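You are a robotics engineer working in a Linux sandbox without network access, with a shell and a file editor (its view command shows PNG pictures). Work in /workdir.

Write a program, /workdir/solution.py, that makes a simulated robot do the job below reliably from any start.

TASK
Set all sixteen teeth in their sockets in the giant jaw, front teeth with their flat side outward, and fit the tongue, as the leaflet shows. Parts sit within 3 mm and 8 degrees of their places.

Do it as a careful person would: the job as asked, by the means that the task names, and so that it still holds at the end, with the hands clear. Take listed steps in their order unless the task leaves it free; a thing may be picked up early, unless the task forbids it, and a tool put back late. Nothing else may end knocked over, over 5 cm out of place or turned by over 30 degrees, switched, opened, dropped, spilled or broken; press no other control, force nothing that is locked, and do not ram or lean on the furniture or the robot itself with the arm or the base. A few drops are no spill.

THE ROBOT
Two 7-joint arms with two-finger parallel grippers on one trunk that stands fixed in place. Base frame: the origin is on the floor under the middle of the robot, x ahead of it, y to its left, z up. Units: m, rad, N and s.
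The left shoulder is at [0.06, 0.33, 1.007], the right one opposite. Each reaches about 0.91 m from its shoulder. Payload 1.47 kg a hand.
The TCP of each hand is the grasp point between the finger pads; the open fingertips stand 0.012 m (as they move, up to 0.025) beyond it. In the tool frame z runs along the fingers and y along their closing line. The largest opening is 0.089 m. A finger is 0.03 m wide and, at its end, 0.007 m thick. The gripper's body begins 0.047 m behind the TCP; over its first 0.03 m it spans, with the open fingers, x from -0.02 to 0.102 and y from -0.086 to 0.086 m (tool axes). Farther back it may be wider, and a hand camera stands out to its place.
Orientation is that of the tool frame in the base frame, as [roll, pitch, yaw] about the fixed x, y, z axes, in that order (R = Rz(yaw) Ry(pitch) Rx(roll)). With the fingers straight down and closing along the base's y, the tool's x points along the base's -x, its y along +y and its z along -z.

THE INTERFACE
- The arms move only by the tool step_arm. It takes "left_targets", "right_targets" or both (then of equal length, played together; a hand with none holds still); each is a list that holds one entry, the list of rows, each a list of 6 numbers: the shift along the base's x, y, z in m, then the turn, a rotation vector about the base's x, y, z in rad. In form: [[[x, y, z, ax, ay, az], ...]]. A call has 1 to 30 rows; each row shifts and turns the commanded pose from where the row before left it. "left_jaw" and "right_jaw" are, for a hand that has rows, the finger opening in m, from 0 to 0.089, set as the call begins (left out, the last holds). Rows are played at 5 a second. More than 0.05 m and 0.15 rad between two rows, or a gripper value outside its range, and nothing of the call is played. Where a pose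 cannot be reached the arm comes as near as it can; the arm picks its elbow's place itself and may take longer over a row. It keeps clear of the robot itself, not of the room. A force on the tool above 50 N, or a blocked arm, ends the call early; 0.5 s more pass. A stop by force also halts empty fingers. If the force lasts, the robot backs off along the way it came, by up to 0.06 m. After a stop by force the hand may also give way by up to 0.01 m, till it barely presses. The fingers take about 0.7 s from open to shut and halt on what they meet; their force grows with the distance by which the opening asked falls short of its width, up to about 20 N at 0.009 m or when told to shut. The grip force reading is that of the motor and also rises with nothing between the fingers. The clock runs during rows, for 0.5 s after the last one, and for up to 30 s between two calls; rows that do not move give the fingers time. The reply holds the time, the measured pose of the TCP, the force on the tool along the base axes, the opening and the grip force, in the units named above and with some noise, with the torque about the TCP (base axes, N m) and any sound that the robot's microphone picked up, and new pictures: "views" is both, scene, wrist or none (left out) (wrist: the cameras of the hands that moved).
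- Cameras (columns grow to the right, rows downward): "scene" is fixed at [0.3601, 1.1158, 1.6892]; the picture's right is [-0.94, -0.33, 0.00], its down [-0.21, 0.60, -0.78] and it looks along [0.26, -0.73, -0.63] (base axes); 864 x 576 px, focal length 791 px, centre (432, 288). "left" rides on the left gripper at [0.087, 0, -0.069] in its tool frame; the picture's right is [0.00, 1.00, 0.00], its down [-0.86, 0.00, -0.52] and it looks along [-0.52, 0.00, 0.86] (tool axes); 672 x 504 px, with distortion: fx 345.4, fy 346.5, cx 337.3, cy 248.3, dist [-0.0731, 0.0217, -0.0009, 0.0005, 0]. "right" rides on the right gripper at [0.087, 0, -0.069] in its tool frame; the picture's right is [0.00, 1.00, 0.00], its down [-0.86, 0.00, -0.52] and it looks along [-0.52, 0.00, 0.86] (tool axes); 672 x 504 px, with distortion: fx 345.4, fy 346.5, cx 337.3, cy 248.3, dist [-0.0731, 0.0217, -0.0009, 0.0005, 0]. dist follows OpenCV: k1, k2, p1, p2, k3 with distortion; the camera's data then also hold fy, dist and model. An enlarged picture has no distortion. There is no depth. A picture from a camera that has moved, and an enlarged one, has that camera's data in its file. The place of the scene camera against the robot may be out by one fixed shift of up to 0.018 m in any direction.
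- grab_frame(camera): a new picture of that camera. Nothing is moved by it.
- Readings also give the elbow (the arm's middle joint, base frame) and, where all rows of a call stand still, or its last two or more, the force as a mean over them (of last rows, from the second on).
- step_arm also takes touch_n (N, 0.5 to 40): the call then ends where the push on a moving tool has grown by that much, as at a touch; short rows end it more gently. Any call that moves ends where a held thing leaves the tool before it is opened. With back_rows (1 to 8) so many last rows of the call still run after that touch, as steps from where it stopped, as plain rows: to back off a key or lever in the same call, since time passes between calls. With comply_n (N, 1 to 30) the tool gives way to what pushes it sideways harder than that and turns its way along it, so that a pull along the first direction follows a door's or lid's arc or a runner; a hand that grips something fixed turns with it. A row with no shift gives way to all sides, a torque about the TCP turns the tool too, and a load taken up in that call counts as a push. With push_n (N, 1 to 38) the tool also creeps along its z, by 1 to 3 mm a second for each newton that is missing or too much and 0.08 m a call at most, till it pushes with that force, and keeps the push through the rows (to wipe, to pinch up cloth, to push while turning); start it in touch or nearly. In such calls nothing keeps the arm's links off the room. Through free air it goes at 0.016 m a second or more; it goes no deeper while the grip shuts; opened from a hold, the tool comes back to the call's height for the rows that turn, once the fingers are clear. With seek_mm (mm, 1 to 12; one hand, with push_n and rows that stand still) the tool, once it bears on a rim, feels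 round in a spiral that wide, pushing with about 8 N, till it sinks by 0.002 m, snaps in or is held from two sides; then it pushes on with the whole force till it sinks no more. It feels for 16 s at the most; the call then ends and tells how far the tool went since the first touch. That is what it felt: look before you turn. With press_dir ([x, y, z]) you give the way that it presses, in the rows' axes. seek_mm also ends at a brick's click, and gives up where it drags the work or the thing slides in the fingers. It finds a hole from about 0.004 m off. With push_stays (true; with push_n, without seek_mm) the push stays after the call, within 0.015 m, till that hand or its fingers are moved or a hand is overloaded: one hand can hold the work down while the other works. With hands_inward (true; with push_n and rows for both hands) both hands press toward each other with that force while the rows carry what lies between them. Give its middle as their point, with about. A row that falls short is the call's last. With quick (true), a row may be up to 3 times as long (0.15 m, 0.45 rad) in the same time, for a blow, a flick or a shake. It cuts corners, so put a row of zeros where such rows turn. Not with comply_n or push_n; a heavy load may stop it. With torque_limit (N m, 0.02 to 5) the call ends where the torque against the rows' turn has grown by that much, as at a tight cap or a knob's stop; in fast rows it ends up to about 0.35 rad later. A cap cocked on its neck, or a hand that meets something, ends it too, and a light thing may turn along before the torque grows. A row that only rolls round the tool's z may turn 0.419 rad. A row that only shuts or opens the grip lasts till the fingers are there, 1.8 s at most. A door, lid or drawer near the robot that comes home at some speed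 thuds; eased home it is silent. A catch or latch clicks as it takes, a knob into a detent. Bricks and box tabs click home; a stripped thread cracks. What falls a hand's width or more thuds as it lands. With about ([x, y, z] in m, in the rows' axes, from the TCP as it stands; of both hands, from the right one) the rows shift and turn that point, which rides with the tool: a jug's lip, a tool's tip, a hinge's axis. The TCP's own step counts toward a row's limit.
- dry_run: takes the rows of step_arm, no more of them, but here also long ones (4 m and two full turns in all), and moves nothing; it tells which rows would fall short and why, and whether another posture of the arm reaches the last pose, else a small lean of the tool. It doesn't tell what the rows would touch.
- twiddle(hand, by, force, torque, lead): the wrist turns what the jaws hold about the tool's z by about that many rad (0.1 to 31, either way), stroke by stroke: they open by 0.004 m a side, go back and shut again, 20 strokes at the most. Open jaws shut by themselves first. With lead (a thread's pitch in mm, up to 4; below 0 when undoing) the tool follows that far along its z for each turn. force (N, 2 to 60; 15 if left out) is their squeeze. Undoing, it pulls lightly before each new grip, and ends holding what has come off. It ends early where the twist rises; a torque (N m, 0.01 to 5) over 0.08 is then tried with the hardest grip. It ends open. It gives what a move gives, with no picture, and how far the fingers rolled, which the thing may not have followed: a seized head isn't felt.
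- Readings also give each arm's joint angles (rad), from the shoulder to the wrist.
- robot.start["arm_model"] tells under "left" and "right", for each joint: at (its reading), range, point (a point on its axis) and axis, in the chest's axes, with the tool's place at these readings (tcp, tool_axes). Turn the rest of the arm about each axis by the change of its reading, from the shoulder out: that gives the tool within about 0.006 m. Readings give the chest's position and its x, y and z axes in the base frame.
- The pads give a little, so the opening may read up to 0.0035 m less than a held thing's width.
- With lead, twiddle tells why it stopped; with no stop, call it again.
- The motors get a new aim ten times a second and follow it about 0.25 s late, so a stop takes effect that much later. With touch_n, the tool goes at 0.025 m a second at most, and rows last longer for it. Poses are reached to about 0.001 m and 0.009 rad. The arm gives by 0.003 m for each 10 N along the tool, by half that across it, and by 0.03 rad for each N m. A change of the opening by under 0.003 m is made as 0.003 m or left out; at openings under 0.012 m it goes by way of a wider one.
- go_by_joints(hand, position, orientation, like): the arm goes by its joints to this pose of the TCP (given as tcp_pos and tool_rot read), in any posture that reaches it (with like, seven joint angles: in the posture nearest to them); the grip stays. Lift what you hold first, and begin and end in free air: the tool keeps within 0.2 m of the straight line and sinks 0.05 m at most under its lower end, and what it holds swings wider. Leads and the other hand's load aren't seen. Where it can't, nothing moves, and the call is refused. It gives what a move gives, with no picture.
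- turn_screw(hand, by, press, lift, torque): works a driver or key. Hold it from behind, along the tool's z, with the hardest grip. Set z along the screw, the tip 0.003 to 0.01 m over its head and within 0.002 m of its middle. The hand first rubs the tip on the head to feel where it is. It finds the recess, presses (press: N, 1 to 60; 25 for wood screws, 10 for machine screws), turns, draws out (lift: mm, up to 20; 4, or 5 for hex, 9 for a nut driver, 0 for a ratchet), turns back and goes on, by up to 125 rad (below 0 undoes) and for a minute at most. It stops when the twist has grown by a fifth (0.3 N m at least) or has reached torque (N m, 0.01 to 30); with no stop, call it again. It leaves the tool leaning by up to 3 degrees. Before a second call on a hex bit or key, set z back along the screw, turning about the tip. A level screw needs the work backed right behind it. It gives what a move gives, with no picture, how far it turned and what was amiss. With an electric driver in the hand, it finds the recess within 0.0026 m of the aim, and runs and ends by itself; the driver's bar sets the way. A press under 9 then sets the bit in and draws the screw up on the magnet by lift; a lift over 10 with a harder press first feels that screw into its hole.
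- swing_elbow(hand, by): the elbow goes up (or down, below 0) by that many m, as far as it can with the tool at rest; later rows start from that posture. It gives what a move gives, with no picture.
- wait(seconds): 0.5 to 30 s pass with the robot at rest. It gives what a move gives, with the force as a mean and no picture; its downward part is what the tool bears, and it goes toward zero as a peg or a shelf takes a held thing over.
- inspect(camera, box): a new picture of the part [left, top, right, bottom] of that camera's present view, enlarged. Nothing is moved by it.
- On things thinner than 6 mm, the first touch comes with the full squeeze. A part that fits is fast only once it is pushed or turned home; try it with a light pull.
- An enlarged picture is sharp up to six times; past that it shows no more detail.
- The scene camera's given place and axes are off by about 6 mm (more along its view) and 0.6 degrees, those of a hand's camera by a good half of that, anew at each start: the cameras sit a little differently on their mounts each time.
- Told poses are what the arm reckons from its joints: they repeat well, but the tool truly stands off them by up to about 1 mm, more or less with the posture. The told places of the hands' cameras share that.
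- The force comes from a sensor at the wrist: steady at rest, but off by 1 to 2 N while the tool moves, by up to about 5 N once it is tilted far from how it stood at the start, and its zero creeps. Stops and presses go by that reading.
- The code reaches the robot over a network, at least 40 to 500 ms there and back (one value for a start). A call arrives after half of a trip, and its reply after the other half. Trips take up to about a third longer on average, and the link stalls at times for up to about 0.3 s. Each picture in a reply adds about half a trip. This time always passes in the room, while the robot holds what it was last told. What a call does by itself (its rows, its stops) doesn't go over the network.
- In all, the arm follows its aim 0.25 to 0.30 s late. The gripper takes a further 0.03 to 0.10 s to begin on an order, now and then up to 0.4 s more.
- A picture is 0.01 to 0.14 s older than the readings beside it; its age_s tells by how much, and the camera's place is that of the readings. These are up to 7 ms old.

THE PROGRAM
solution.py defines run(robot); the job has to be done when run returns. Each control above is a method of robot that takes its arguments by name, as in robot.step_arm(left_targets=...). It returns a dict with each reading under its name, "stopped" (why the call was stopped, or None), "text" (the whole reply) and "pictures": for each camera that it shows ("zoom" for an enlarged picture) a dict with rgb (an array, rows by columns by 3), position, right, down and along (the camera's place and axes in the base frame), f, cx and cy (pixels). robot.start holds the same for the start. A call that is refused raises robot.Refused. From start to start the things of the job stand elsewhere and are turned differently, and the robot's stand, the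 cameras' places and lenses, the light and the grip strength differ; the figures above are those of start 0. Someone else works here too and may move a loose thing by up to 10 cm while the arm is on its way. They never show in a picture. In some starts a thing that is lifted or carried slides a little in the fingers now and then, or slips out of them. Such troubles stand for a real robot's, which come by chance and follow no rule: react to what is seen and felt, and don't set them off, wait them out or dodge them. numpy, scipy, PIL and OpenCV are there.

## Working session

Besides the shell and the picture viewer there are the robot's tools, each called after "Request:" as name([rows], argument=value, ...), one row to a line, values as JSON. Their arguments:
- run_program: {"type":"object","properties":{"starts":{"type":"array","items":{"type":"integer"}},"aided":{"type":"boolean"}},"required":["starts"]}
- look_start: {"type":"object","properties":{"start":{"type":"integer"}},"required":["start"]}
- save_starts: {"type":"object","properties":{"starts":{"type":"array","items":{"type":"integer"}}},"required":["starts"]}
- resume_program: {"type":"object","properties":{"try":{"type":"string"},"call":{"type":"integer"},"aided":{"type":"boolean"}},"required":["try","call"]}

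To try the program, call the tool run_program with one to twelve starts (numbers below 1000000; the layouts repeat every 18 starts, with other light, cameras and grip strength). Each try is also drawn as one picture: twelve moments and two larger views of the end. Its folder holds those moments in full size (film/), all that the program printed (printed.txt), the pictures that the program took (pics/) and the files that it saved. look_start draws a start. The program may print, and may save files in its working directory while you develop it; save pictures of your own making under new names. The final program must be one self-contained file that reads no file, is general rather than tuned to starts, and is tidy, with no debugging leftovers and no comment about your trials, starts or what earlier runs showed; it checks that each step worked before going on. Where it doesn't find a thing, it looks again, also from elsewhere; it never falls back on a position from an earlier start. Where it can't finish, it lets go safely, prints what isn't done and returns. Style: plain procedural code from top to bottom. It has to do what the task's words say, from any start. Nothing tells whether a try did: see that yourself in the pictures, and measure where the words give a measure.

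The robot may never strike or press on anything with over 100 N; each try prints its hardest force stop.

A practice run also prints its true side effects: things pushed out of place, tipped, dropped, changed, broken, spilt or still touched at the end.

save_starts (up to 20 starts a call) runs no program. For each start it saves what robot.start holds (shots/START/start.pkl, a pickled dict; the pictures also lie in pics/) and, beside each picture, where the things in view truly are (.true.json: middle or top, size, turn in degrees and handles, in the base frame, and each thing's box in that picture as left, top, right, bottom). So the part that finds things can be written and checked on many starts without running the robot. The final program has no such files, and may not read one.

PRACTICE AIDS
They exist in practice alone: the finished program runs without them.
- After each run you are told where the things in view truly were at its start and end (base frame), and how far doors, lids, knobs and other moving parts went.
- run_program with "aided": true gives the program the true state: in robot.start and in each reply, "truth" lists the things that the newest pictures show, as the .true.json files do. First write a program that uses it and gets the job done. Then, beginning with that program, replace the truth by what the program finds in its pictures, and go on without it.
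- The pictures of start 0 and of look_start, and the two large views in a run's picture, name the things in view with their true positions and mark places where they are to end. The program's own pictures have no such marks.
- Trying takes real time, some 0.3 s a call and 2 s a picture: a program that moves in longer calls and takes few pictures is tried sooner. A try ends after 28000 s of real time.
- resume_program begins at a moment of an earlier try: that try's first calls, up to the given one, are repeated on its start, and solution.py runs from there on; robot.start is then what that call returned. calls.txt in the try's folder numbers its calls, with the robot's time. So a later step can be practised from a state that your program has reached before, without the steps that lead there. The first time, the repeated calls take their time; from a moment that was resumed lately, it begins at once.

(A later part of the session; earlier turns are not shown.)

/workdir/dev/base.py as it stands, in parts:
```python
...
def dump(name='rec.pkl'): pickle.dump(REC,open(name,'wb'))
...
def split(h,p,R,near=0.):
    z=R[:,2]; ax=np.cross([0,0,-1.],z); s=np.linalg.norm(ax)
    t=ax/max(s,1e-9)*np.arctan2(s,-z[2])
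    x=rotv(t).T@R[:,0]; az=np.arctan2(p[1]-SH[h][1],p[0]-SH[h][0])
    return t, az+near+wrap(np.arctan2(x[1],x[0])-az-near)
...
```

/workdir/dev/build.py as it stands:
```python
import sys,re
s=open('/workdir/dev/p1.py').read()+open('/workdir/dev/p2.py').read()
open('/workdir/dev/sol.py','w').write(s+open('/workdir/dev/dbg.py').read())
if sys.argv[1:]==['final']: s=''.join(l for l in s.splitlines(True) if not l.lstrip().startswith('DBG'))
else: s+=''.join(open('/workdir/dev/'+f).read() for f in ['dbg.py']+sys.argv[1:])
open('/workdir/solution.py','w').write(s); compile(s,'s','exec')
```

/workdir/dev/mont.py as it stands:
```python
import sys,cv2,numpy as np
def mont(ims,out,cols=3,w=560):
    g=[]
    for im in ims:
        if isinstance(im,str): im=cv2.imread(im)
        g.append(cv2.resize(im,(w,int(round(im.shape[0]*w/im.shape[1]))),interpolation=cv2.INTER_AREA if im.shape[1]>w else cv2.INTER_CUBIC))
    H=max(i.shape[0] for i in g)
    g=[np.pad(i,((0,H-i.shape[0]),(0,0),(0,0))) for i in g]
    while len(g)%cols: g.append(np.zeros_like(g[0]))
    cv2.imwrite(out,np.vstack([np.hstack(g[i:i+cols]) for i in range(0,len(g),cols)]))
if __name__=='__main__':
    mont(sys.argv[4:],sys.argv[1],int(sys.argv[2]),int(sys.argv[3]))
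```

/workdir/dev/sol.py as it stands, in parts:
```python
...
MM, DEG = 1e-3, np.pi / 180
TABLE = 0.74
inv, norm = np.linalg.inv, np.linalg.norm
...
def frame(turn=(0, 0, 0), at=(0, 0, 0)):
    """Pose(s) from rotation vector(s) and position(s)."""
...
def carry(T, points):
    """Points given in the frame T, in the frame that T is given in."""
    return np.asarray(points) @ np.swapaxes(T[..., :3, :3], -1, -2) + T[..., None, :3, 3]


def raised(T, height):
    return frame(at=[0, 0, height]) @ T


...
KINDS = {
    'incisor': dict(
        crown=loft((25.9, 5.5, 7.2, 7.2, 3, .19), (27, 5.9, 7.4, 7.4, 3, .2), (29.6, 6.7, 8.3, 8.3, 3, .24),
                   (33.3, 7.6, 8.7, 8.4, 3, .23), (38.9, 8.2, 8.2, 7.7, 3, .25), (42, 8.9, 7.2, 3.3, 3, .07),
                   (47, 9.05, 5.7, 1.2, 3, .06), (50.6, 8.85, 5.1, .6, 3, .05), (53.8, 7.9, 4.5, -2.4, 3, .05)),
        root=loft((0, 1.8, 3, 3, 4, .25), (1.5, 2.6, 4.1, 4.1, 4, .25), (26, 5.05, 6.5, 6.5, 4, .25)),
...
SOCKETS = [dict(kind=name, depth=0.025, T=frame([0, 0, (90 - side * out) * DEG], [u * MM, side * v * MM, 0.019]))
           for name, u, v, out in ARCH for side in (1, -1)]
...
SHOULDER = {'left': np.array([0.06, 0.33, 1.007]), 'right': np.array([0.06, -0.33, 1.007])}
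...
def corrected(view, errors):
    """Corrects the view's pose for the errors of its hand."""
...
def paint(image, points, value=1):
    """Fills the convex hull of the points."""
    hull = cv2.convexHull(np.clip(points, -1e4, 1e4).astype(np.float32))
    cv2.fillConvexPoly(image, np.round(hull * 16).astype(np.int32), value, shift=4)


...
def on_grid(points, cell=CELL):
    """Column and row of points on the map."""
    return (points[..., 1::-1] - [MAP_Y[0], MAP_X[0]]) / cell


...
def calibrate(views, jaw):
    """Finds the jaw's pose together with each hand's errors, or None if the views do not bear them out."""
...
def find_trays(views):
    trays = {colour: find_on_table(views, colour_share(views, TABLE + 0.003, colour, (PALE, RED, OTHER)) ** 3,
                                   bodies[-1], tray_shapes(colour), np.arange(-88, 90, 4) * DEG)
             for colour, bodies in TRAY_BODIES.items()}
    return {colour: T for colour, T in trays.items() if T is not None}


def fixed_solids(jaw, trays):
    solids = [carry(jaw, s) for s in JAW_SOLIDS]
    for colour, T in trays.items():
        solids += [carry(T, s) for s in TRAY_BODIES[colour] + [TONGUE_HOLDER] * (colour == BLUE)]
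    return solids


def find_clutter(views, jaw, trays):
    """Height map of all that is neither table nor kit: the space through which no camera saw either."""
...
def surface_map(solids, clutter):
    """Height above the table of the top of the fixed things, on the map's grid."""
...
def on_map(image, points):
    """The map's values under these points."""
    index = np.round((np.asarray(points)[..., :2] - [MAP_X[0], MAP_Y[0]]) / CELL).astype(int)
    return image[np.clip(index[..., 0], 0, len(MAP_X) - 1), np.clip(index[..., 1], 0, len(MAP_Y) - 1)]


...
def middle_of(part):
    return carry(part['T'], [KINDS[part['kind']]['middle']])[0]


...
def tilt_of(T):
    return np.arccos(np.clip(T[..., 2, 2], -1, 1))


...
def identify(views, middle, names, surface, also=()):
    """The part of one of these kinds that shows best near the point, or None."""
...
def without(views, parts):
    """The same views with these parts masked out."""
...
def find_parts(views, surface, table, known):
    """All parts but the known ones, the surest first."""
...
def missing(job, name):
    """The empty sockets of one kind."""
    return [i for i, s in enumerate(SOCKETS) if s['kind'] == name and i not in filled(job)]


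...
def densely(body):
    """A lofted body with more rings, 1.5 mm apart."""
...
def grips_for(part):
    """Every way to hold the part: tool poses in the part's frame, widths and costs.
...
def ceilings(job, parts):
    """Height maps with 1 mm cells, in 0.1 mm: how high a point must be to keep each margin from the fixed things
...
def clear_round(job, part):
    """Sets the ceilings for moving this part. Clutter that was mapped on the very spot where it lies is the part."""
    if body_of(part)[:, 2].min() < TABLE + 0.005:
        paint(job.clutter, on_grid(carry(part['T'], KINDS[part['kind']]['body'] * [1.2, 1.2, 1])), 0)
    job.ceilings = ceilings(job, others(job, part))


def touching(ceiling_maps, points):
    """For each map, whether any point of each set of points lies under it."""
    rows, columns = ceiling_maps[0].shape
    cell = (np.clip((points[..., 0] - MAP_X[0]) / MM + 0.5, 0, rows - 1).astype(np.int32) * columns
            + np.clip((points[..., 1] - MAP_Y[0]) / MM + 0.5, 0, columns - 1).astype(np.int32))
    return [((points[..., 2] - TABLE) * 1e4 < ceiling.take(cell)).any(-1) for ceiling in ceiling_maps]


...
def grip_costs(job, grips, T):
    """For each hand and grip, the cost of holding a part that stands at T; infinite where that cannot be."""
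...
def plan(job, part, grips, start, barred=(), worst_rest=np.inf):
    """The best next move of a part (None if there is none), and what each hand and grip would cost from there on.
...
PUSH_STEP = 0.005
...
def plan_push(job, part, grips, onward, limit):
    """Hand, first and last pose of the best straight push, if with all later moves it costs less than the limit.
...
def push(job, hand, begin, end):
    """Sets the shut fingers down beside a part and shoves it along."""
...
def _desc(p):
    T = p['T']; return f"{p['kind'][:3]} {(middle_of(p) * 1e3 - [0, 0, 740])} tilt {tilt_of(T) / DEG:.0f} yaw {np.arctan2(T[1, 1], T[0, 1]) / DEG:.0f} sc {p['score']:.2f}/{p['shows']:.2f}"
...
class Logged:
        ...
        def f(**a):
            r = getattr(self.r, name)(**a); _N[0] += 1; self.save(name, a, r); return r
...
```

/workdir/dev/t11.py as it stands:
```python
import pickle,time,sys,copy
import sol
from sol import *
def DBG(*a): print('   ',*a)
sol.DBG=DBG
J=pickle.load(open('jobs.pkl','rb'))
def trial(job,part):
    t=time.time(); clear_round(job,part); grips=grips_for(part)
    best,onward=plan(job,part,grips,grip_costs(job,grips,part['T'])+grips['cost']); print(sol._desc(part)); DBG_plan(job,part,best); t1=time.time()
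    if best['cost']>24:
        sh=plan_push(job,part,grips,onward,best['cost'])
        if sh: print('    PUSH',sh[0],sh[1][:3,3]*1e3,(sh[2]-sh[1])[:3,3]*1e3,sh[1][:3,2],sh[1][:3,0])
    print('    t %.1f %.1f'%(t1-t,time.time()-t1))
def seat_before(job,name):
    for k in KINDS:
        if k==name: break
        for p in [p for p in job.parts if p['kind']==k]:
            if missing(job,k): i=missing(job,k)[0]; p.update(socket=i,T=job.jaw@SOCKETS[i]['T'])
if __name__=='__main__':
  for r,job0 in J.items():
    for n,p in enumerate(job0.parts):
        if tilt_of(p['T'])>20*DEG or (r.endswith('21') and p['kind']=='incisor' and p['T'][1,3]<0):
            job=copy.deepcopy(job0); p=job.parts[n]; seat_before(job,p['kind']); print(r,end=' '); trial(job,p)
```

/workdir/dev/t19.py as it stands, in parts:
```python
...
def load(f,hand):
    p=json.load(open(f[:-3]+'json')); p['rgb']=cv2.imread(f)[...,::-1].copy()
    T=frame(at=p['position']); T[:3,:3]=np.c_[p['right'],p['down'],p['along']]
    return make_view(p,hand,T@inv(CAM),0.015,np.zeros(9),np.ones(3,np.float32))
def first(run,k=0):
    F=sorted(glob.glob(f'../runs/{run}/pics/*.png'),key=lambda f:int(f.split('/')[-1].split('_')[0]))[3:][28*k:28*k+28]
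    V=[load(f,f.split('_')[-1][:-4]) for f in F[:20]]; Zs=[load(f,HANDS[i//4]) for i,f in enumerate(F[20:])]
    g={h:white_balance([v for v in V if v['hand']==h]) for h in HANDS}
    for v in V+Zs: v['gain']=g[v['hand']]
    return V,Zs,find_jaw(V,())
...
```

Request:
resume_program(try="028_start111", call=549)

```text
start 111: the program ran to its end; ended at 811 s after 7 calls; force stops 0; side effects: none; picture: runs/029_start111/film.png
truly, at the start (base frame, m): giant jaw middle [0.74, 0.18, 0.762], turned -90.0 degrees; incisor tooth middle [0.644, 0.463, 0.772], turned -90.0 degrees; incisor tooth middle [0.704, 0.408, 0.772], turned -90.0 degrees; incisor tooth middle [0.667, -0.195, 0.767], turned 153.0 degrees; incisor tooth middle [0.758, -0.189, 0.767], turned 16.0 degrees; canine tooth middle [0.704, 0.518, 0.774], turned -90.0 degrees; canine tooth middle [0.66, -0.157, 0.774], turned -90.0 degrees; premolar tooth middle [0.644, 0.407, 0.77], turned -90.0 degrees; premolar tooth middle [0.704, 0.352, 0.77], turned -90.0 degrees; premolar tooth middle [0.66, 0.007, 0.77], turned -90.0 degrees; premolar tooth middle [0.72, -0.048, 0.77], turned -90.0 degrees; molar tooth middle [0.644, 0.518, 0.769], turned -90.0 degrees; molar tooth middle [0.644, 0.353, 0.769], turned -90.0 degrees; molar tooth middle [0.704, 0.463, 0.769], turned -90.0 degrees; molar tooth middle [0.66, -0.047, 0.769], turned -90.0 degrees; molar tooth middle [0.72, -0.102, 0.769], turned -90.0 degrees
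truly, at the end (base frame, m): giant jaw middle [0.74, 0.18, 0.762], turned -90.0 degrees; incisor tooth middle [0.659, 0.189, 0.786], turned -104.0 degrees; incisor tooth middle [0.667, 0.206, 0.786], turned -127.0 degrees; incisor tooth middle [0.659, 0.171, 0.786], turned -74.0 degrees; canine tooth middle [0.682, 0.22, 0.789], turned -142.0 degrees; premolar tooth middle [0.701, 0.233, 0.784], turned -152.0 degrees; premolar tooth middle [0.723, 0.242, 0.784], turned -160.0 degrees; molar tooth middle [0.751, 0.251, 0.783], turned -166.0 degrees; molar tooth middle [0.786, 0.257, 0.783], turned 8.0 degrees; molar tooth middle [0.821, 0.26, 0.783], turned 1.0 degrees; model tongue middle [0.841, 0.57, 0.757], turned 147.0 degrees; blue tooth holder middle [0.71, 0.435, 0.752], turned -90.0 degrees; folded teal t-shirt middle [0.691, 0.69, 0.792], turned -85.0 degrees; folded teal t-shirt middle [0.695, 0.684, 0.771], turned -88.0 degrees; folded teal t-shirt middle [0.699, 0.676, 0.75], turned -91.0 degrees; teal t-shirt middle [1.043, 0.669, 0.772], its own corners (two of the hem, then the upper outer ends) [[0.964, 0.665, 0.741], [1.036, 0.673, 0.741], [1.092, 0.571, 0.741], [0.988, 0.746, 0.741]], the middle of its top edge [1.127, 0.647, 0.745], 21% lying open
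time: 803.8
left_tcp_pos: [0.783, 0.5054, 0.7864]
left_tool_rot: [2.84, -0.154, 2.017]
left_wrist_force: [0.4, 0.3, -0.3]
left_mean force: [0.48, 0.32, -0.26]
left_moment: [-0.04, 0.03, 0.01]
left_gripper_width: 0.046
left_grasp_force: 28.1
left_joint angles: [-0.087, 1.019, -0.168, 1.115, -0.122, 0.764, 1.915]
left_elbow: [0.3351, 0.3627, 1.1161]
right_tcp_pos: [0.4159, -0.5096, 1.0261]
right_tool_rot: [3.142, -0.543, -0.468]
right_wrist_force: [0.1, -1.8, 1.2]
right_mean force: [0.12, -1.85, 1.15]
right_moment: [0.28, 0.09, 0.13]
right_gripper_width: 0.0144
right_grasp_force: 0.1
right_joint angles: [-0.457, -0.658, -0.009, 2.66, -0.01, 0.597, 0.009]
right_elbow: [-0.0638, -0.27, 1.2709]
left joints allow a turn about the tool's z of: [5.236, -1.396]
chest position: [0.0, -0.0001, 1.0069]
chest axes: [[1.0, 0.0, 0.0], [0.0, 1.0, 0.0], [0.0, 0.0, 1.0]]
None [0.7829, 0.5056, 0.8165] 0.046 27.5
None [0.7831, 0.5049, 0.8353] 0.046 27.7
None [0.7826, 0.5049, 0.8554] 0.046 27.5
stopped in row 1 (left hand): the held thing left the tool; the commanded pose is now the measured one [0.7826, 0.5055, 0.8752] 0.0156 2.9
stopped in row 1 (left hand): the held thing left the tool; the commanded pose is now the measured one [0.7828, 0.5059, 0.8811] 0.0 22.5
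```

```bash
cd /workdir; cp dev/final_027.py solution.py; ls runs | tail -3; ls runs/029*/pics
```

```text
028_start115
028_start116
029_start111
603_left.json
603_left.png
604_scene.json
604_scene.png
605_left.json
605_left.png
606_left.json
606_left.png
607_left.json
607_left.png
608_left.json
608_left.png
609_left.json
609_left.png
```

```bash
cd /workdir/runs/029_start111/pics; python /workdir/dev/mont.py /workdir/dev/m111.png 3 440 603_left.png 605_left.png 606_left.png 607_left.png 608_left.png 609_left.png
```

```text
(no output)
```

View /workdir/dev/m111.png

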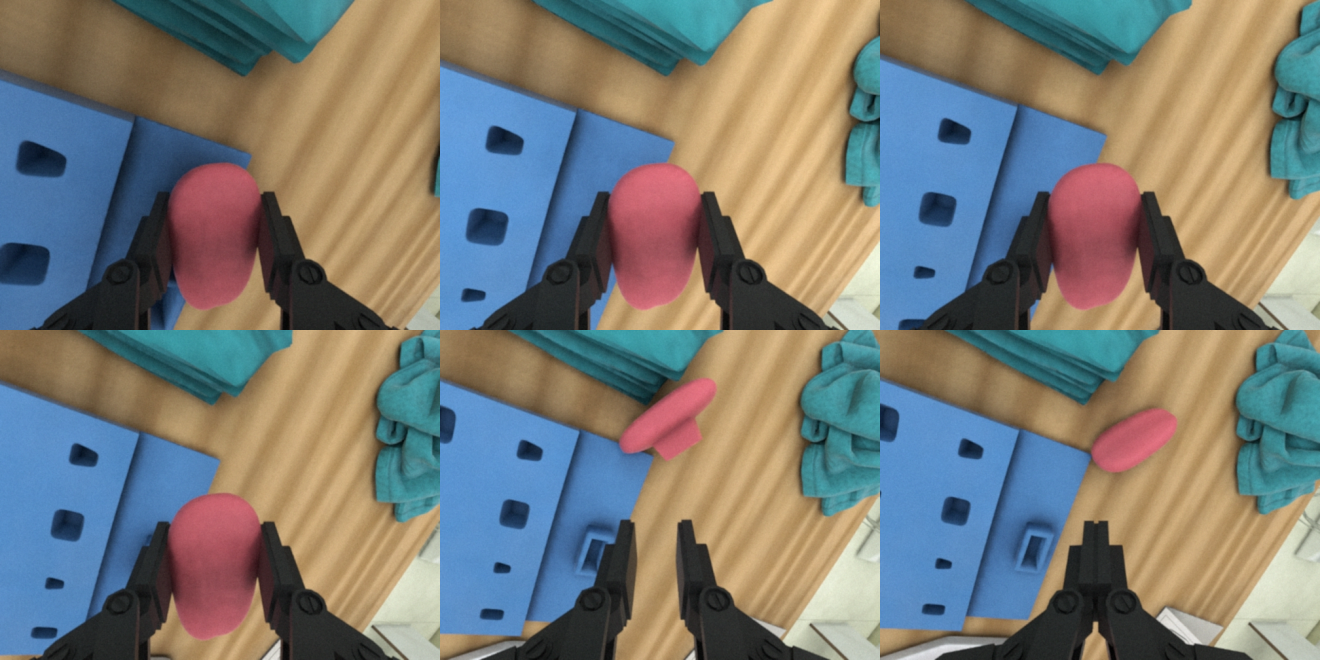

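```bash
cd /workdir/dev; for f in t15.py t16.py t17.py t18.py; do echo "== $f"; cat $f | cut -c1-260; done; cat vp.py
```

```text
== t15.py
# follow the plan chain for a dropped tongue
from t11 import *
def lay(kind,tilt_axis,yaw,x,y,z=0):
    T=frame([0,0,yaw*DEG])@frame(np.array(tilt_axis)*DEG); b=carry(T,KINDS[kind]['body']); m=carry(T,[KINDS[kind]['middle']])[0]
    return frame(at=[x-m[0],y-m[1],TABLE+z-b[:,2].min()])@T
def chain(job,p):
    for k in range(5):
        clear_round(job,p); grips=grips_for(p); best,onward=plan(job,p,grips,grip_costs(job,grips,p['T'])+grips['cost']); print('  ',sol._desc(p)[:46],end=''); DBG_plan(job,p,best)
        if 'stop' not in best or best['stop']['on']=='jaw': break
        p['T']=seat_of(job,best['stop'])
if __name__=='__main__':
  for r,a,yaw,x,y in (('014_start19',[175,0,0],8,.837,.458),('014_start18',[0,69,0],93,.770,.255),('014_start18',[0,69,0],30,.84,.33),('014_start18',[0,-69,0],60,.84,.33),('014_start18',[175,0,0],100,.84,-.05)):
    job=copy.deepcopy(J[r]); seat_before(job,'tongue'); p=[p for p in job.parts if p['kind']=='tongue'][0]; p['T']=lay('tongue',a,yaw,x,y); print(r); chain(job,p)
== t16.py
from t14 import *
import pickle
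J=pickle.load(open('jobs.pkl','rb'))
for run,n,kind in (('020_start50',2576,'incisor'),('020_start49',1995,'premolar')):
    job,C=job_at(run,61); V=sweep_at(job,C,n); job.trays=find_trays(V); job.clutter,job.table=find_clutter(V,job.jaw,job.trays); job.surface=surface_map(fixed_solids(job.jaw,job.trays),job.clutter)
    p=[p for p in find_parts(V,job.surface,job.table,[]) if tilt_of(p['T'])>20*DEG][0]; skip=[i for i,s in enumerate(SOCKETS) if s['kind']==kind][-1]
    job.parts=[p]+[dict(kind=s['kind'],T=job.jaw@s['T'],socket=i,score=1) for i,s in enumerate(SOCKETS[:16]) if i!=skip]
    job.robot=job.cameras=job.now=None; J[run]=job
pickle.dump(J,open('jobs.pkl','wb'))
== t17.py
from t15 import *
ims=[]
for r in ('020_start50','020_start49'):
    job=copy.deepcopy(J[r]); p=job.parts[0]; trial(job,p)
    im=cv2.applyColorMap(np.clip(job.ceilings[0]/3.2,0,255).astype(np.uint8),cv2.COLORMAP_VIRIDIS)
    for piece in ('crown','root'): paint(im,on_grid(carry(p['T'],KINDS[p['kind']][piece]),MM),(255,255,255))
    c=on_grid(middle_of(p),MM).astype(int); ims.append(cv2.resize(im[c[1]-90:c[1]+90,c[0]-80:c[0]+80][::-1,::-1],None,fx=3,fy=3,interpolation=0))
cv2.imwrite('../v/a.png',np.hstack(ims))
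== t18.py
from t15 import *
import time
for k in KINDS:
    g=grips_for(dict(kind=k,T=frame([0,57*DEG,0]))); print(k,np.isfinite(g['cost']).reshape(-1,2400).sum(1))
for r,a,yaw,x,y in (('014_start19',[175,0,0],8,.837,.458),('014_start18',[0,57,0],93,.770,.255),('014_start18',[0,57,0],30,.84,.33),('014_start18',[0,-57,0],60,.84,.33),('014_start18',[0,57,0],170,.88,.2),('014_start18',[175,0,0],100,.84,-.05),('014_start18',[
    t=time.time(); job=copy.deepcopy(J[r]); seat_before(job,'tongue'); p=[p for p in job.parts if p['kind']=='tongue'][0]; p['T']=lay('tongue',a,yaw,x,y); print(r); chain(job,p); print(time.time()-t)
from rp import *
from mont import mont
import sys
# usage: vp.py out cols w run:i,j,k ...
ims=[]
for a in sys.argv[4:]:
    run,ids=a.split(':'); C=calls(run)
    for i in ids.split(','):
        im=np.ascontiguousarray(pic(C[int(i)])['rgb'][...,::-1]); cv2.putText(im,i,(5,25),0,0.9,(0,255,255),2); ims.append(im)
mont(ims,'/workdir/v/'+sys.argv[1],int(sys.argv[2]),int(sys.argv[3]))
```

```bash
cd /workdir/dev; python build.py >/dev/null; python build.py final; cat t11.py | cut -c1-260; cat > t24.py <<'E'
# rebuild the state of 028_start111 after the tongue's drop from its saved pictures
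from t19 import *
import pickle,copy
run='028_start111'
V,Zs,jaw=first(run); jaw,errors=calibrate(Zs,jaw); gains={v['hand']:v['gain'] for v in V}
def ld(f,hand):
    v=load(f,hand); v['gain']=gains[hand]; return corrected(v,errors[hand])
F=sorted(glob.glob(f'../runs/{run}/pics/*.png'),key=lambda f:int(f.split('/')[-1].split('_')[0]))
num=lambda f:int(f.split('/')[-1].split('_')[0])
W=[ld(f,f.split('_')[-1][:-4]) for f in F if 608<=num(f)<=637]
job=SimpleNamespace(jaw=jaw,failures=[],stale=False,errors=errors,gains=gains,now={'time':0})
job.trays=find_trays(W); job.clutter,job.table=find_clutter(W,jaw,job.trays); job.surface=surface_map(fixed_solids(jaw,job.trays),job.clutter)
job.parts=[dict(kind=s['kind'],T=job.jaw@s['T'],socket=i,score=1,shows=1) for i,s in enumerate(SOCKETS[:16])]
P=find_parts(without(W,job.parts),job.surface,job.table,job.parts)
for p in P: print(sol._desc(p))
p=[p for p in P if p['kind']=='tongue'][0]
for ids in ((641,643,645),(662,664,666)):
    Z3=[ld(f'../runs/{run}/pics/{i}_zoom.png','left') for i in ids]
    p=identify(Z3,middle_of(p),['tongue'],job.surface,[p]); print(sol._desc(p),p['T'][:3,2].round(2).tolist())
job.parts.append(p)
J=pickle.load(open('jobs.pkl','rb')); J[run]=job; pickle.dump(J,open('jobs.pkl','wb'))
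clear_round(job,p); grips=grips_for(p); c=grip_costs(job,grips,p['T'])+grips['cost']
print('start grips',np.isfinite(c).reshape(2,-1,2400).sum(2),c.min())
best,onward=plan(job,p,grips,c); print(best.get('cost'),np.isfinite(onward).sum(1))
print(plan_push(job,p,grips,onward,np.inf))
im=cv2.applyColorMap(np.clip(job.ceilings[0]/4,0,255).astype(np.uint8),cv2.COLORMAP_VIRIDIS)
for piece in ('crown','root'): paint(im,on_grid(carry(p['T'],KINDS[p['kind']][piece]),MM),(255,255,255))
cv2.imwrite('../v/a.png',im[::-1,::-1][:, :1000])
E
python t24.py
```

```text
import pickle,time,sys,copy
import sol
from sol import *
def DBG(*a): print('   ',*a)
sol.DBG=DBG
J=pickle.load(open('jobs.pkl','rb'))
def trial(job,part):
    t=time.time(); clear_round(job,part); grips=grips_for(part)
    best,onward=plan(job,part,grips,grip_costs(job,grips,part['T'])+grips['cost']); print(sol._desc(part)); DBG_plan(job,part,best); t1=time.time()
    if best['cost']>24:
        sh=plan_push(job,part,grips,onward,best['cost'])
        if sh: print('    PUSH',sh[0],sh[1][:3,3]*1e3,(sh[2]-sh[1])[:3,3]*1e3,sh[1][:3,2],sh[1][:3,0])
    print('    t %.1f %.1f'%(t1-t,time.time()-t1))
def seat_before(job,name):
    for k in KINDS:
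        if k==name: break
        for p in [p for p in job.parts if p['kind']==k]:
            if missing(job,k): i=missing(job,k)[0]; p.update(socket=i,T=job.jaw@SOCKETS[i]['T'])
if __name__=='__main__':
  for r,job0 in J.items():
    for n,p in enumerate(job0.parts):
        if tilt_of(p['T'])>20*DEG or (r.endswith('21') and p['kind']=='incisor' and p['T'][1,3]<0):
            job=copy.deepcopy(job0); p=job.parts[n]; seat_before(job,p['kind']); print(r,end=' '); trial(job,p)
ton [846.9 612.1  20.1] tilt 57 yaw 66 sc 0.79/0.72
ton [846.1 612.1  21.4] tilt 59 yaw 66 sc 0.91/0.85 [-0.76, 0.39, 0.52]
ton [846.2 612.2  21.5] tilt 59 yaw 65 sc 0.90/0.85 [-0.76, 0.39, 0.52]
start grips [[0 0 0 0 0 0 0 0 0 0 0 0 0 0 0]
 [0 0 0 0 0 0 0 0 0 0 0 0 0 0 0]] inf
inf [19293 19307]
('left', array([[ 0.8, -0.4,  0.4,  0.8],
       [-0.5, -0.8,  0.2,  0.6],
       [ 0.3, -0.4, -0.9,  0.8],
       [ 0. ,  0. ,  0. ,  1. ]]), array([[ 0.8, -0.4,  0.4,  0.8],
       [-0.5, -0.8,  0.2,  0.6],
       [ 0.3, -0.4, -0.9,  0.8],
       [ 0. ,  0. ,  0. ,  1. ]]))
```

View /workdir/v/a.png

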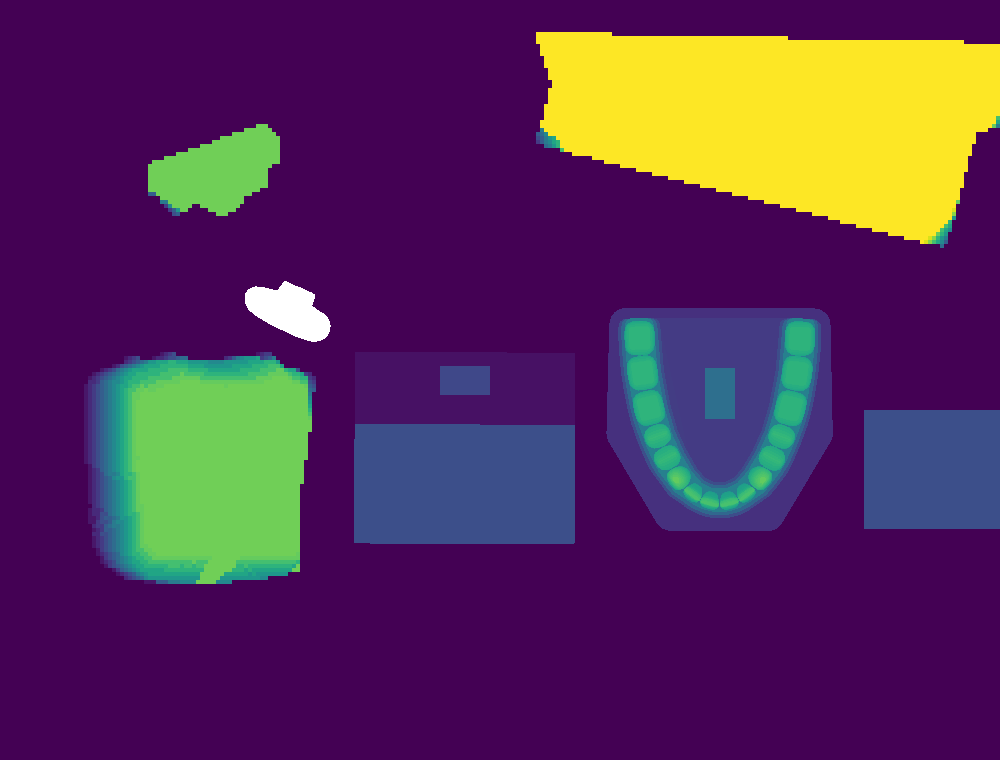

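```bash
cd /workdir/dev; cat > t25.py <<'E'
from t19 import *
import pickle,copy
np.set_printoptions(precision=3,suppress=True)
run='028_start111'; J=pickle.load(open('jobs.pkl','rb')); job=J[run]; p=job.parts[-1]
def ld(f,hand):
    v=load(f,hand); v['gain']=job.gains[hand]; return corrected(v,job.errors[hand])
F=sorted(glob.glob(f'../runs/{run}/pics/*.png'),key=lambda f:int(f.split('/')[-1].split('_')[0]))
num=lambda f:int(f.split('/')[-1].split('_')[0])
print([num(f) for f in F if 700<num(f)<790 and 'zoom' in f])
def think(p):
    clear_round(job,p); grips=grips_for(p); c=grip_costs(job,grips,p['T'])+grips['cost']
    best,onward=plan(job,p,grips,c); sh=plan_push(job,p,grips,onward,np.inf)
    print(c.min(),best.get('cost'))
    if sh: print('    PUSH',sh[0],sh[1][:3,3]*1e3,(sh[2]-sh[1])[:3,3]*1e3,sh[1][:3,2],sh[1][:3,0])
think(p)
z=[f for f in F if num(f)>700 and 'zoom' in f][:3]
q=identify([ld(f,'left') for f in z],middle_of(p),['tongue'],job.surface,[p]); print(sol._desc(q)); job.parts[-1]=q; think(q)
E
python t25.py; sed -n '613,620p' ../runs/028_start111/calls.txt
```

```text
[710, 712, 714, 717, 719, 721, 758, 760, 762, 765, 767, 769]
inf inf
    PUSH left [811.529 556.754 771.176] [10.    17.321  0.   ] [ 0.433  0.25  -0.866] [ 0.808 -0.533  0.25 ]
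ton [856.587 627.977  21.189] tilt 58 yaw 65 sc 0.88/0.83
inf inf
613 867.7 s inspect
614 878.2 s go_by_joints
615 879.5 s step_arm
616 883.3 s step_arm
617 885.4 s step_arm
618 887.5 s step_arm
619 889.1 s go_by_joints
620 891.1 s step_arm
```

```bash
cd /workdir/dev; cat > t26.py <<'E'
# states from the first sweep of the unaided runs, for planner trials
from t19 import *
import pickle
J={}
for d in sorted(glob.glob('../runs/027_*')+glob.glob('../runs/028_*')+glob.glob('../runs/026_start10[0-4]')):
    run=d.split('/')[-1]
    V,Zs,jaw=first(run); jaw,errors=calibrate(Zs,jaw)
    for v in V: corrected(v,errors[v['hand']])
    job=SimpleNamespace(jaw=jaw,failures=[],stale=False,now={'time':0})
    job.trays=find_trays(V); job.clutter,job.table=find_clutter(V,jaw,job.trays); job.surface=surface_map(fixed_solids(jaw,job.trays),job.clutter)
    job.parts=[]
    for _ in range(2):
        if sum(p['score']>0.6 for p in job.parts)<17: job.parts+=find_parts(without(V,job.parts),job.surface,job.table,job.parts)
    job.parts=sorted(job.parts,key=lambda p:-p['score'])[:17]
    print(run,len(job.trays),''.join(sorted(p['kind'][0] for p in job.parts)),[(middle_of(p)*1e3).round().tolist() for p in job.parts if p['kind']=='tongue'],flush=True); J[run]=job
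pickle.dump(J,open('jobs2.pkl','wb'))
E
timeout 570 python t26.py
```

```text
026_start100 2 cciiiimmmmmppppt [[781.0, 385.0, 775.0]]
026_start101 2 cciiiimmmmmmppppt [[779.0, 384.0, 775.0]]
026_start102 2 cciiiimmmmmmppppt [[780.0, 384.0, 774.0]]
026_start103 2 cciiiimmmmmmppppt [[781.0, 384.0, 775.0]]
026_start104 2 cciiiimmmmmmppppt [[766.0, 275.0, 775.0]]
027_start105 2 cciiiimmmmmmppppt [[785.0, 284.0, 775.0]]
027_start106 2 cciiiimmmmmmppppt [[778.0, 334.0, 775.0]]
027_start107 2 cciiiimmmmmmppppt [[780.0, 284.0, 775.0]]
027_start108 2 cciiiimmmmmppppt [[780.0, 386.0, 774.0]]
027_start109 2 cciiiimmmmmmppppt [[778.0, 484.0, 774.0]]
027_start110 2 cciiiimmmmmmppppt [[780.0, 384.0, 775.0]]
028_start111 2 cciiiimmmmmmppppt [[789.0, 497.0, 775.0]]
028_start112 2 cciiiimmmmmmppppt [[784.0, 433.0, 774.0]]
028_start113 2 cciiiimmmmmmppppt [[781.0, 384.0, 774.0]]
028_start114 2 cciiiimmmmmmppppt [[788.0, 281.0, 774.0]]
028_start115 2 cciiiimmmmmmppppt [[780.0, 335.0, 774.0]]
028_start116 2 cciiiimmmmmmppppt [[751.0, 383.0, 774.0]]
```

```bash
cd /workdir/dev; cat > t27.py <<'E'
# Monte Carlo: can the planner get a dropped part back?  usage: t27.py tooth|tongue first last
import os; os.environ['DBGLOG']='/tmp/l.txt'
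import pickle,time,sys,copy,sol
from sol import *
J=pickle.load(open('jobs2.pkl','rb'))
def seat_before(job,name):
    for k in KINDS:
        if k==name: break
        for p in [p for p in job.parts if p['kind']==k]:
            if missing(job,k): i=missing(job,k)[0]; p.update(socket=i,T=job.jaw@SOCKETS[i]['T'])
def case(what,seed):
    r=np.random.default_rng(seed+(1000 if what=='tongue' else 0)); run=list(J)[r.integers(len(J))]; job=copy.deepcopy(J[run])
    c=[p for p in job.parts if (p['kind']=='tongue')==(what=='tongue')]; p=c[r.integers(len(c))]; seat_before(job,p['kind']); clear_round(job,p)
    home=middle_of(p); body=np.vstack([densely(KINDS[p['kind']][k]) for k in ('crown','root')])
    while 1:
        xy=home[:2]+r.normal(0,0.065,2)
        if what=='tongue': R=frame(np.array([[0,57,0],[0,-57,0],[175,0,0],[0,57,0],[0,-57,0],[175,0,0],[42,0,0]][r.integers(7)])*DEG)
        else: R=frame(81*DEG*X)@frame(r.integers(4)*90*DEG*Z)
        T=frame(r.uniform(0,7)*Z)@R; b=carry(T,body); m=carry(T,[KINDS[p['kind']]['middle']])[0]
        T=frame(at=[xy[0]-m[0],xy[1]-m[1],TABLE-b[:,2].min()])@T
        if not on_map(job.table,xy): continue
        for z in (0,0.0047,0.0247):
            b=carry(raised(T,z),body)
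            if not touching(job.ceilings[:1],b+0.001*Z)[0] and (z==0 or on_map(job.surface,xy)>z-0.001):
                p['T']=raised(T,z); return run,job,p
def chain(job,p,log):
    for k in range(7):
        clear_round(job,p); grips=grips_for(p); best,onward=plan(job,p,grips,grip_costs(job,grips,p['T'])+grips['cost'])
        sh=best['cost']>40 and plan_push(job,p,grips,onward,best['cost'])
        if sh:
            d=(sh[2]-sh[1])[:3,3]; d=d*(1-PUSH_STEP/norm(d)); log.append('push(%d,%d)'%tuple(d[:2]*1e3)); p['T']=frame(at=d)@p['T']; continue
        log.append('%.0f'%best['cost']); return 'stop' in best
    return False
if __name__=='__main__':
    what=sys.argv[1]
    for seed in (range(int(sys.argv[2]),int(sys.argv[3])) if len(sys.argv)==4 else map(int,sys.argv[3:])):
        run,job,p=case(what,seed); m=middle_of(p); s='%s %d %s %s %s tilt %.0f far %.0f'%(what,seed,run[9:],p['kind'][:3],(m*1e3).round(),tilt_of(p['T'])/DEG,min(norm((m-s)[:2]) for s in SHOULDER.values())*1e3)
        log=[]; t=time.time(); ok=chain(job,p,log); print('OK  ' if ok else 'FAIL',s,*log,'%.0fs'%(time.time()-t),flush=True)
E
export OMP_NUM_THREADS=1 OPENBLAS_NUM_THREADS=1
(timeout 1700 python t27.py tooth 0 150 > mc_tooth0.txt 2>&1 &) ; (timeout 1700 python t27.py tongue 0 60 > mc_tongue0.txt 2>&1 &) ; sleep 570; grep -c OK mc_tooth0.txt mc_tongue0.txt; grep -h -v "^OK" mc_tooth0.txt mc_tongue0.txt
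```

```text
mc_tooth0.txt:143
mc_tongue0.txt:43
FAIL tooth 35 101 pre [770. -24. 753.] tilt 81 far 773 inf 7s
FAIL tooth 49 100 inc [863. 429. 749.] tilt 81 far 809 push(-2,14) inf 16s
FAIL tooth 60 102 inc [885. 559. 749.] tilt 81 far 857 push(-5,14) inf 14s
FAIL tooth 108 100 inc [ 792. -167.  749.] tilt 81 far 750 push(12,-7) push(0,-14) push(0,-14) push(0,-14) push(-2,-14) push(2,-14) push(-2,-14) 62s
FAIL tooth 119 107 mol [952. 355. 755.] tilt 81 far 893 inf 9s
FAIL tongue 4 112 ton [861. 525. 762.] tilt 57 far 824 push(0,-15) push(0,-15) push(0,-15) push(0,-15) push(0,-15) push(0,-15) push(0,-15) 63s
FAIL tongue 11 104 ton [895. 113. 762.] tilt 57 far 863 push(0,-14) push(-5,-29) inf 20s
FAIL tongue 30 106 ton [931. 386. 762.] tilt 57 far 873 push(0,-15) inf 21s
FAIL tongue 46 100 ton [839. 393. 762.] tilt 57 far 781 push(0,-15) push(0,-15) push(0,-15) push(0,-15) push(5,14) push(0,-15) inf 63s
```

```bash
cd /workdir/dev; pgrep -fa t27; wc -l mc_tooth0.txt mc_tongue0.txt; grep -h -v "^OK" mc_tooth0.txt mc_tongue0.txt; echo; grep -h "^OK.*push" mc_tooth0.txt mc_tongue0.txt; cmp ../solution.py final_027.py && echo "solution is the tested final"
```

```text
  150 mc_tooth0.txt
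   60 mc_tongue0.txt
  210 total
FAIL tooth 35 101 pre [770. -24. 753.] tilt 81 far 773 inf 7s
FAIL tooth 49 100 inc [863. 429. 749.] tilt 81 far 809 push(-2,14) inf 16s
FAIL tooth 60 102 inc [885. 559. 749.] tilt 81 far 857 push(-5,14) inf 14s
FAIL tooth 108 100 inc [ 792. -167.  749.] tilt 81 far 750 push(12,-7) push(0,-14) push(0,-14) push(0,-14) push(-2,-14) push(2,-14) push(-2,-14) 62s
FAIL tooth 119 107 mol [952. 355. 755.] tilt 81 far 893 inf 9s
FAIL tongue 4 112 ton [861. 525. 762.] tilt 57 far 824 push(0,-15) push(0,-15) push(0,-15) push(0,-15) push(0,-15) push(0,-15) push(0,-15) 63s
FAIL tongue 11 104 ton [895. 113. 762.] tilt 57 far 863 push(0,-14) push(-5,-29) inf 20s
FAIL tongue 30 106 ton [931. 386. 762.] tilt 57 far 873 push(0,-15) inf 21s
FAIL tongue 46 100 ton [839. 393. 762.] tilt 57 far 781 push(0,-15) push(0,-15) push(0,-15) push(0,-15) push(5,14) push(0,-15) inf 63s

OK   tooth 33 114 pre [678. 236. 776.] tilt 81 far 625 push(14,2) 8 9s
OK   tooth 54 105 can [ 625. -353.  751.] tilt 81 far 565 push(-14,2) 10 9s
OK   tooth 59 113 mol [786. 318. 760.] tilt 81 far 726 push(25,-15) 10 10s
OK   tooth 63 107 inc [856. 148. 750.] tilt 81 far 816 push(-5,-14) 23 14s
OK   tooth 101 105 can [648. 423. 751.] tilt 81 far 595 push(-68,12) 15 15s
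OK   tooth 147 100 can [732. 522. 752.] tilt 81 far 699 push(29,-5) push(-30,0) push(-30,0) push(-50,0) 45 37s
OK   tongue 1 115 ton [771. 264. 767.] tilt 57 far 714 push(24,-43) 20 18s
OK   tongue 18 115 ton [859. 406. 762.] tilt 57 far 802 push(-43,24) 32 19s
OK   tongue 19 105 ton [808. 209. 767.] tilt 57 far 758 push(38,32) 20 16s
OK   tongue 22 114 ton [728. 373. 787.] tilt 57 far 670 push(43,25) 16 17s
OK   tongue 26 110 ton [733. 485. 787.] tilt 57 far 690 push(25,15) 17 20s
OK   tongue 27 110 ton [808. 470. 767.] tilt 57 far 761 push(12,-7) 19 19s
OK   tongue 41 114 ton [738. 287. 787.] tilt 57 far 679 push(46,17) 10 13s
OK   tongue 42 112 ton [843. 383. 762.] tilt 57 far 785 push(-8,-49) 32 15s
OK   tongue 47 102 ton [799. 443. 767.] tilt 57 far 747 push(38,-32) 19 21s
OK   tongue 53 104 ton [711. 316. 787.] tilt 57 far 651 push(23,-65) 28 18s
OK   tongue 54 104 ton [773. 188. 767.] tilt 57 far 727 push(14,-25) 25 15s
OK   tongue 59 110 ton [848. 322. 762.] tilt 57 far 788 push(-8,49) 27 19s
solution is the tested final
```

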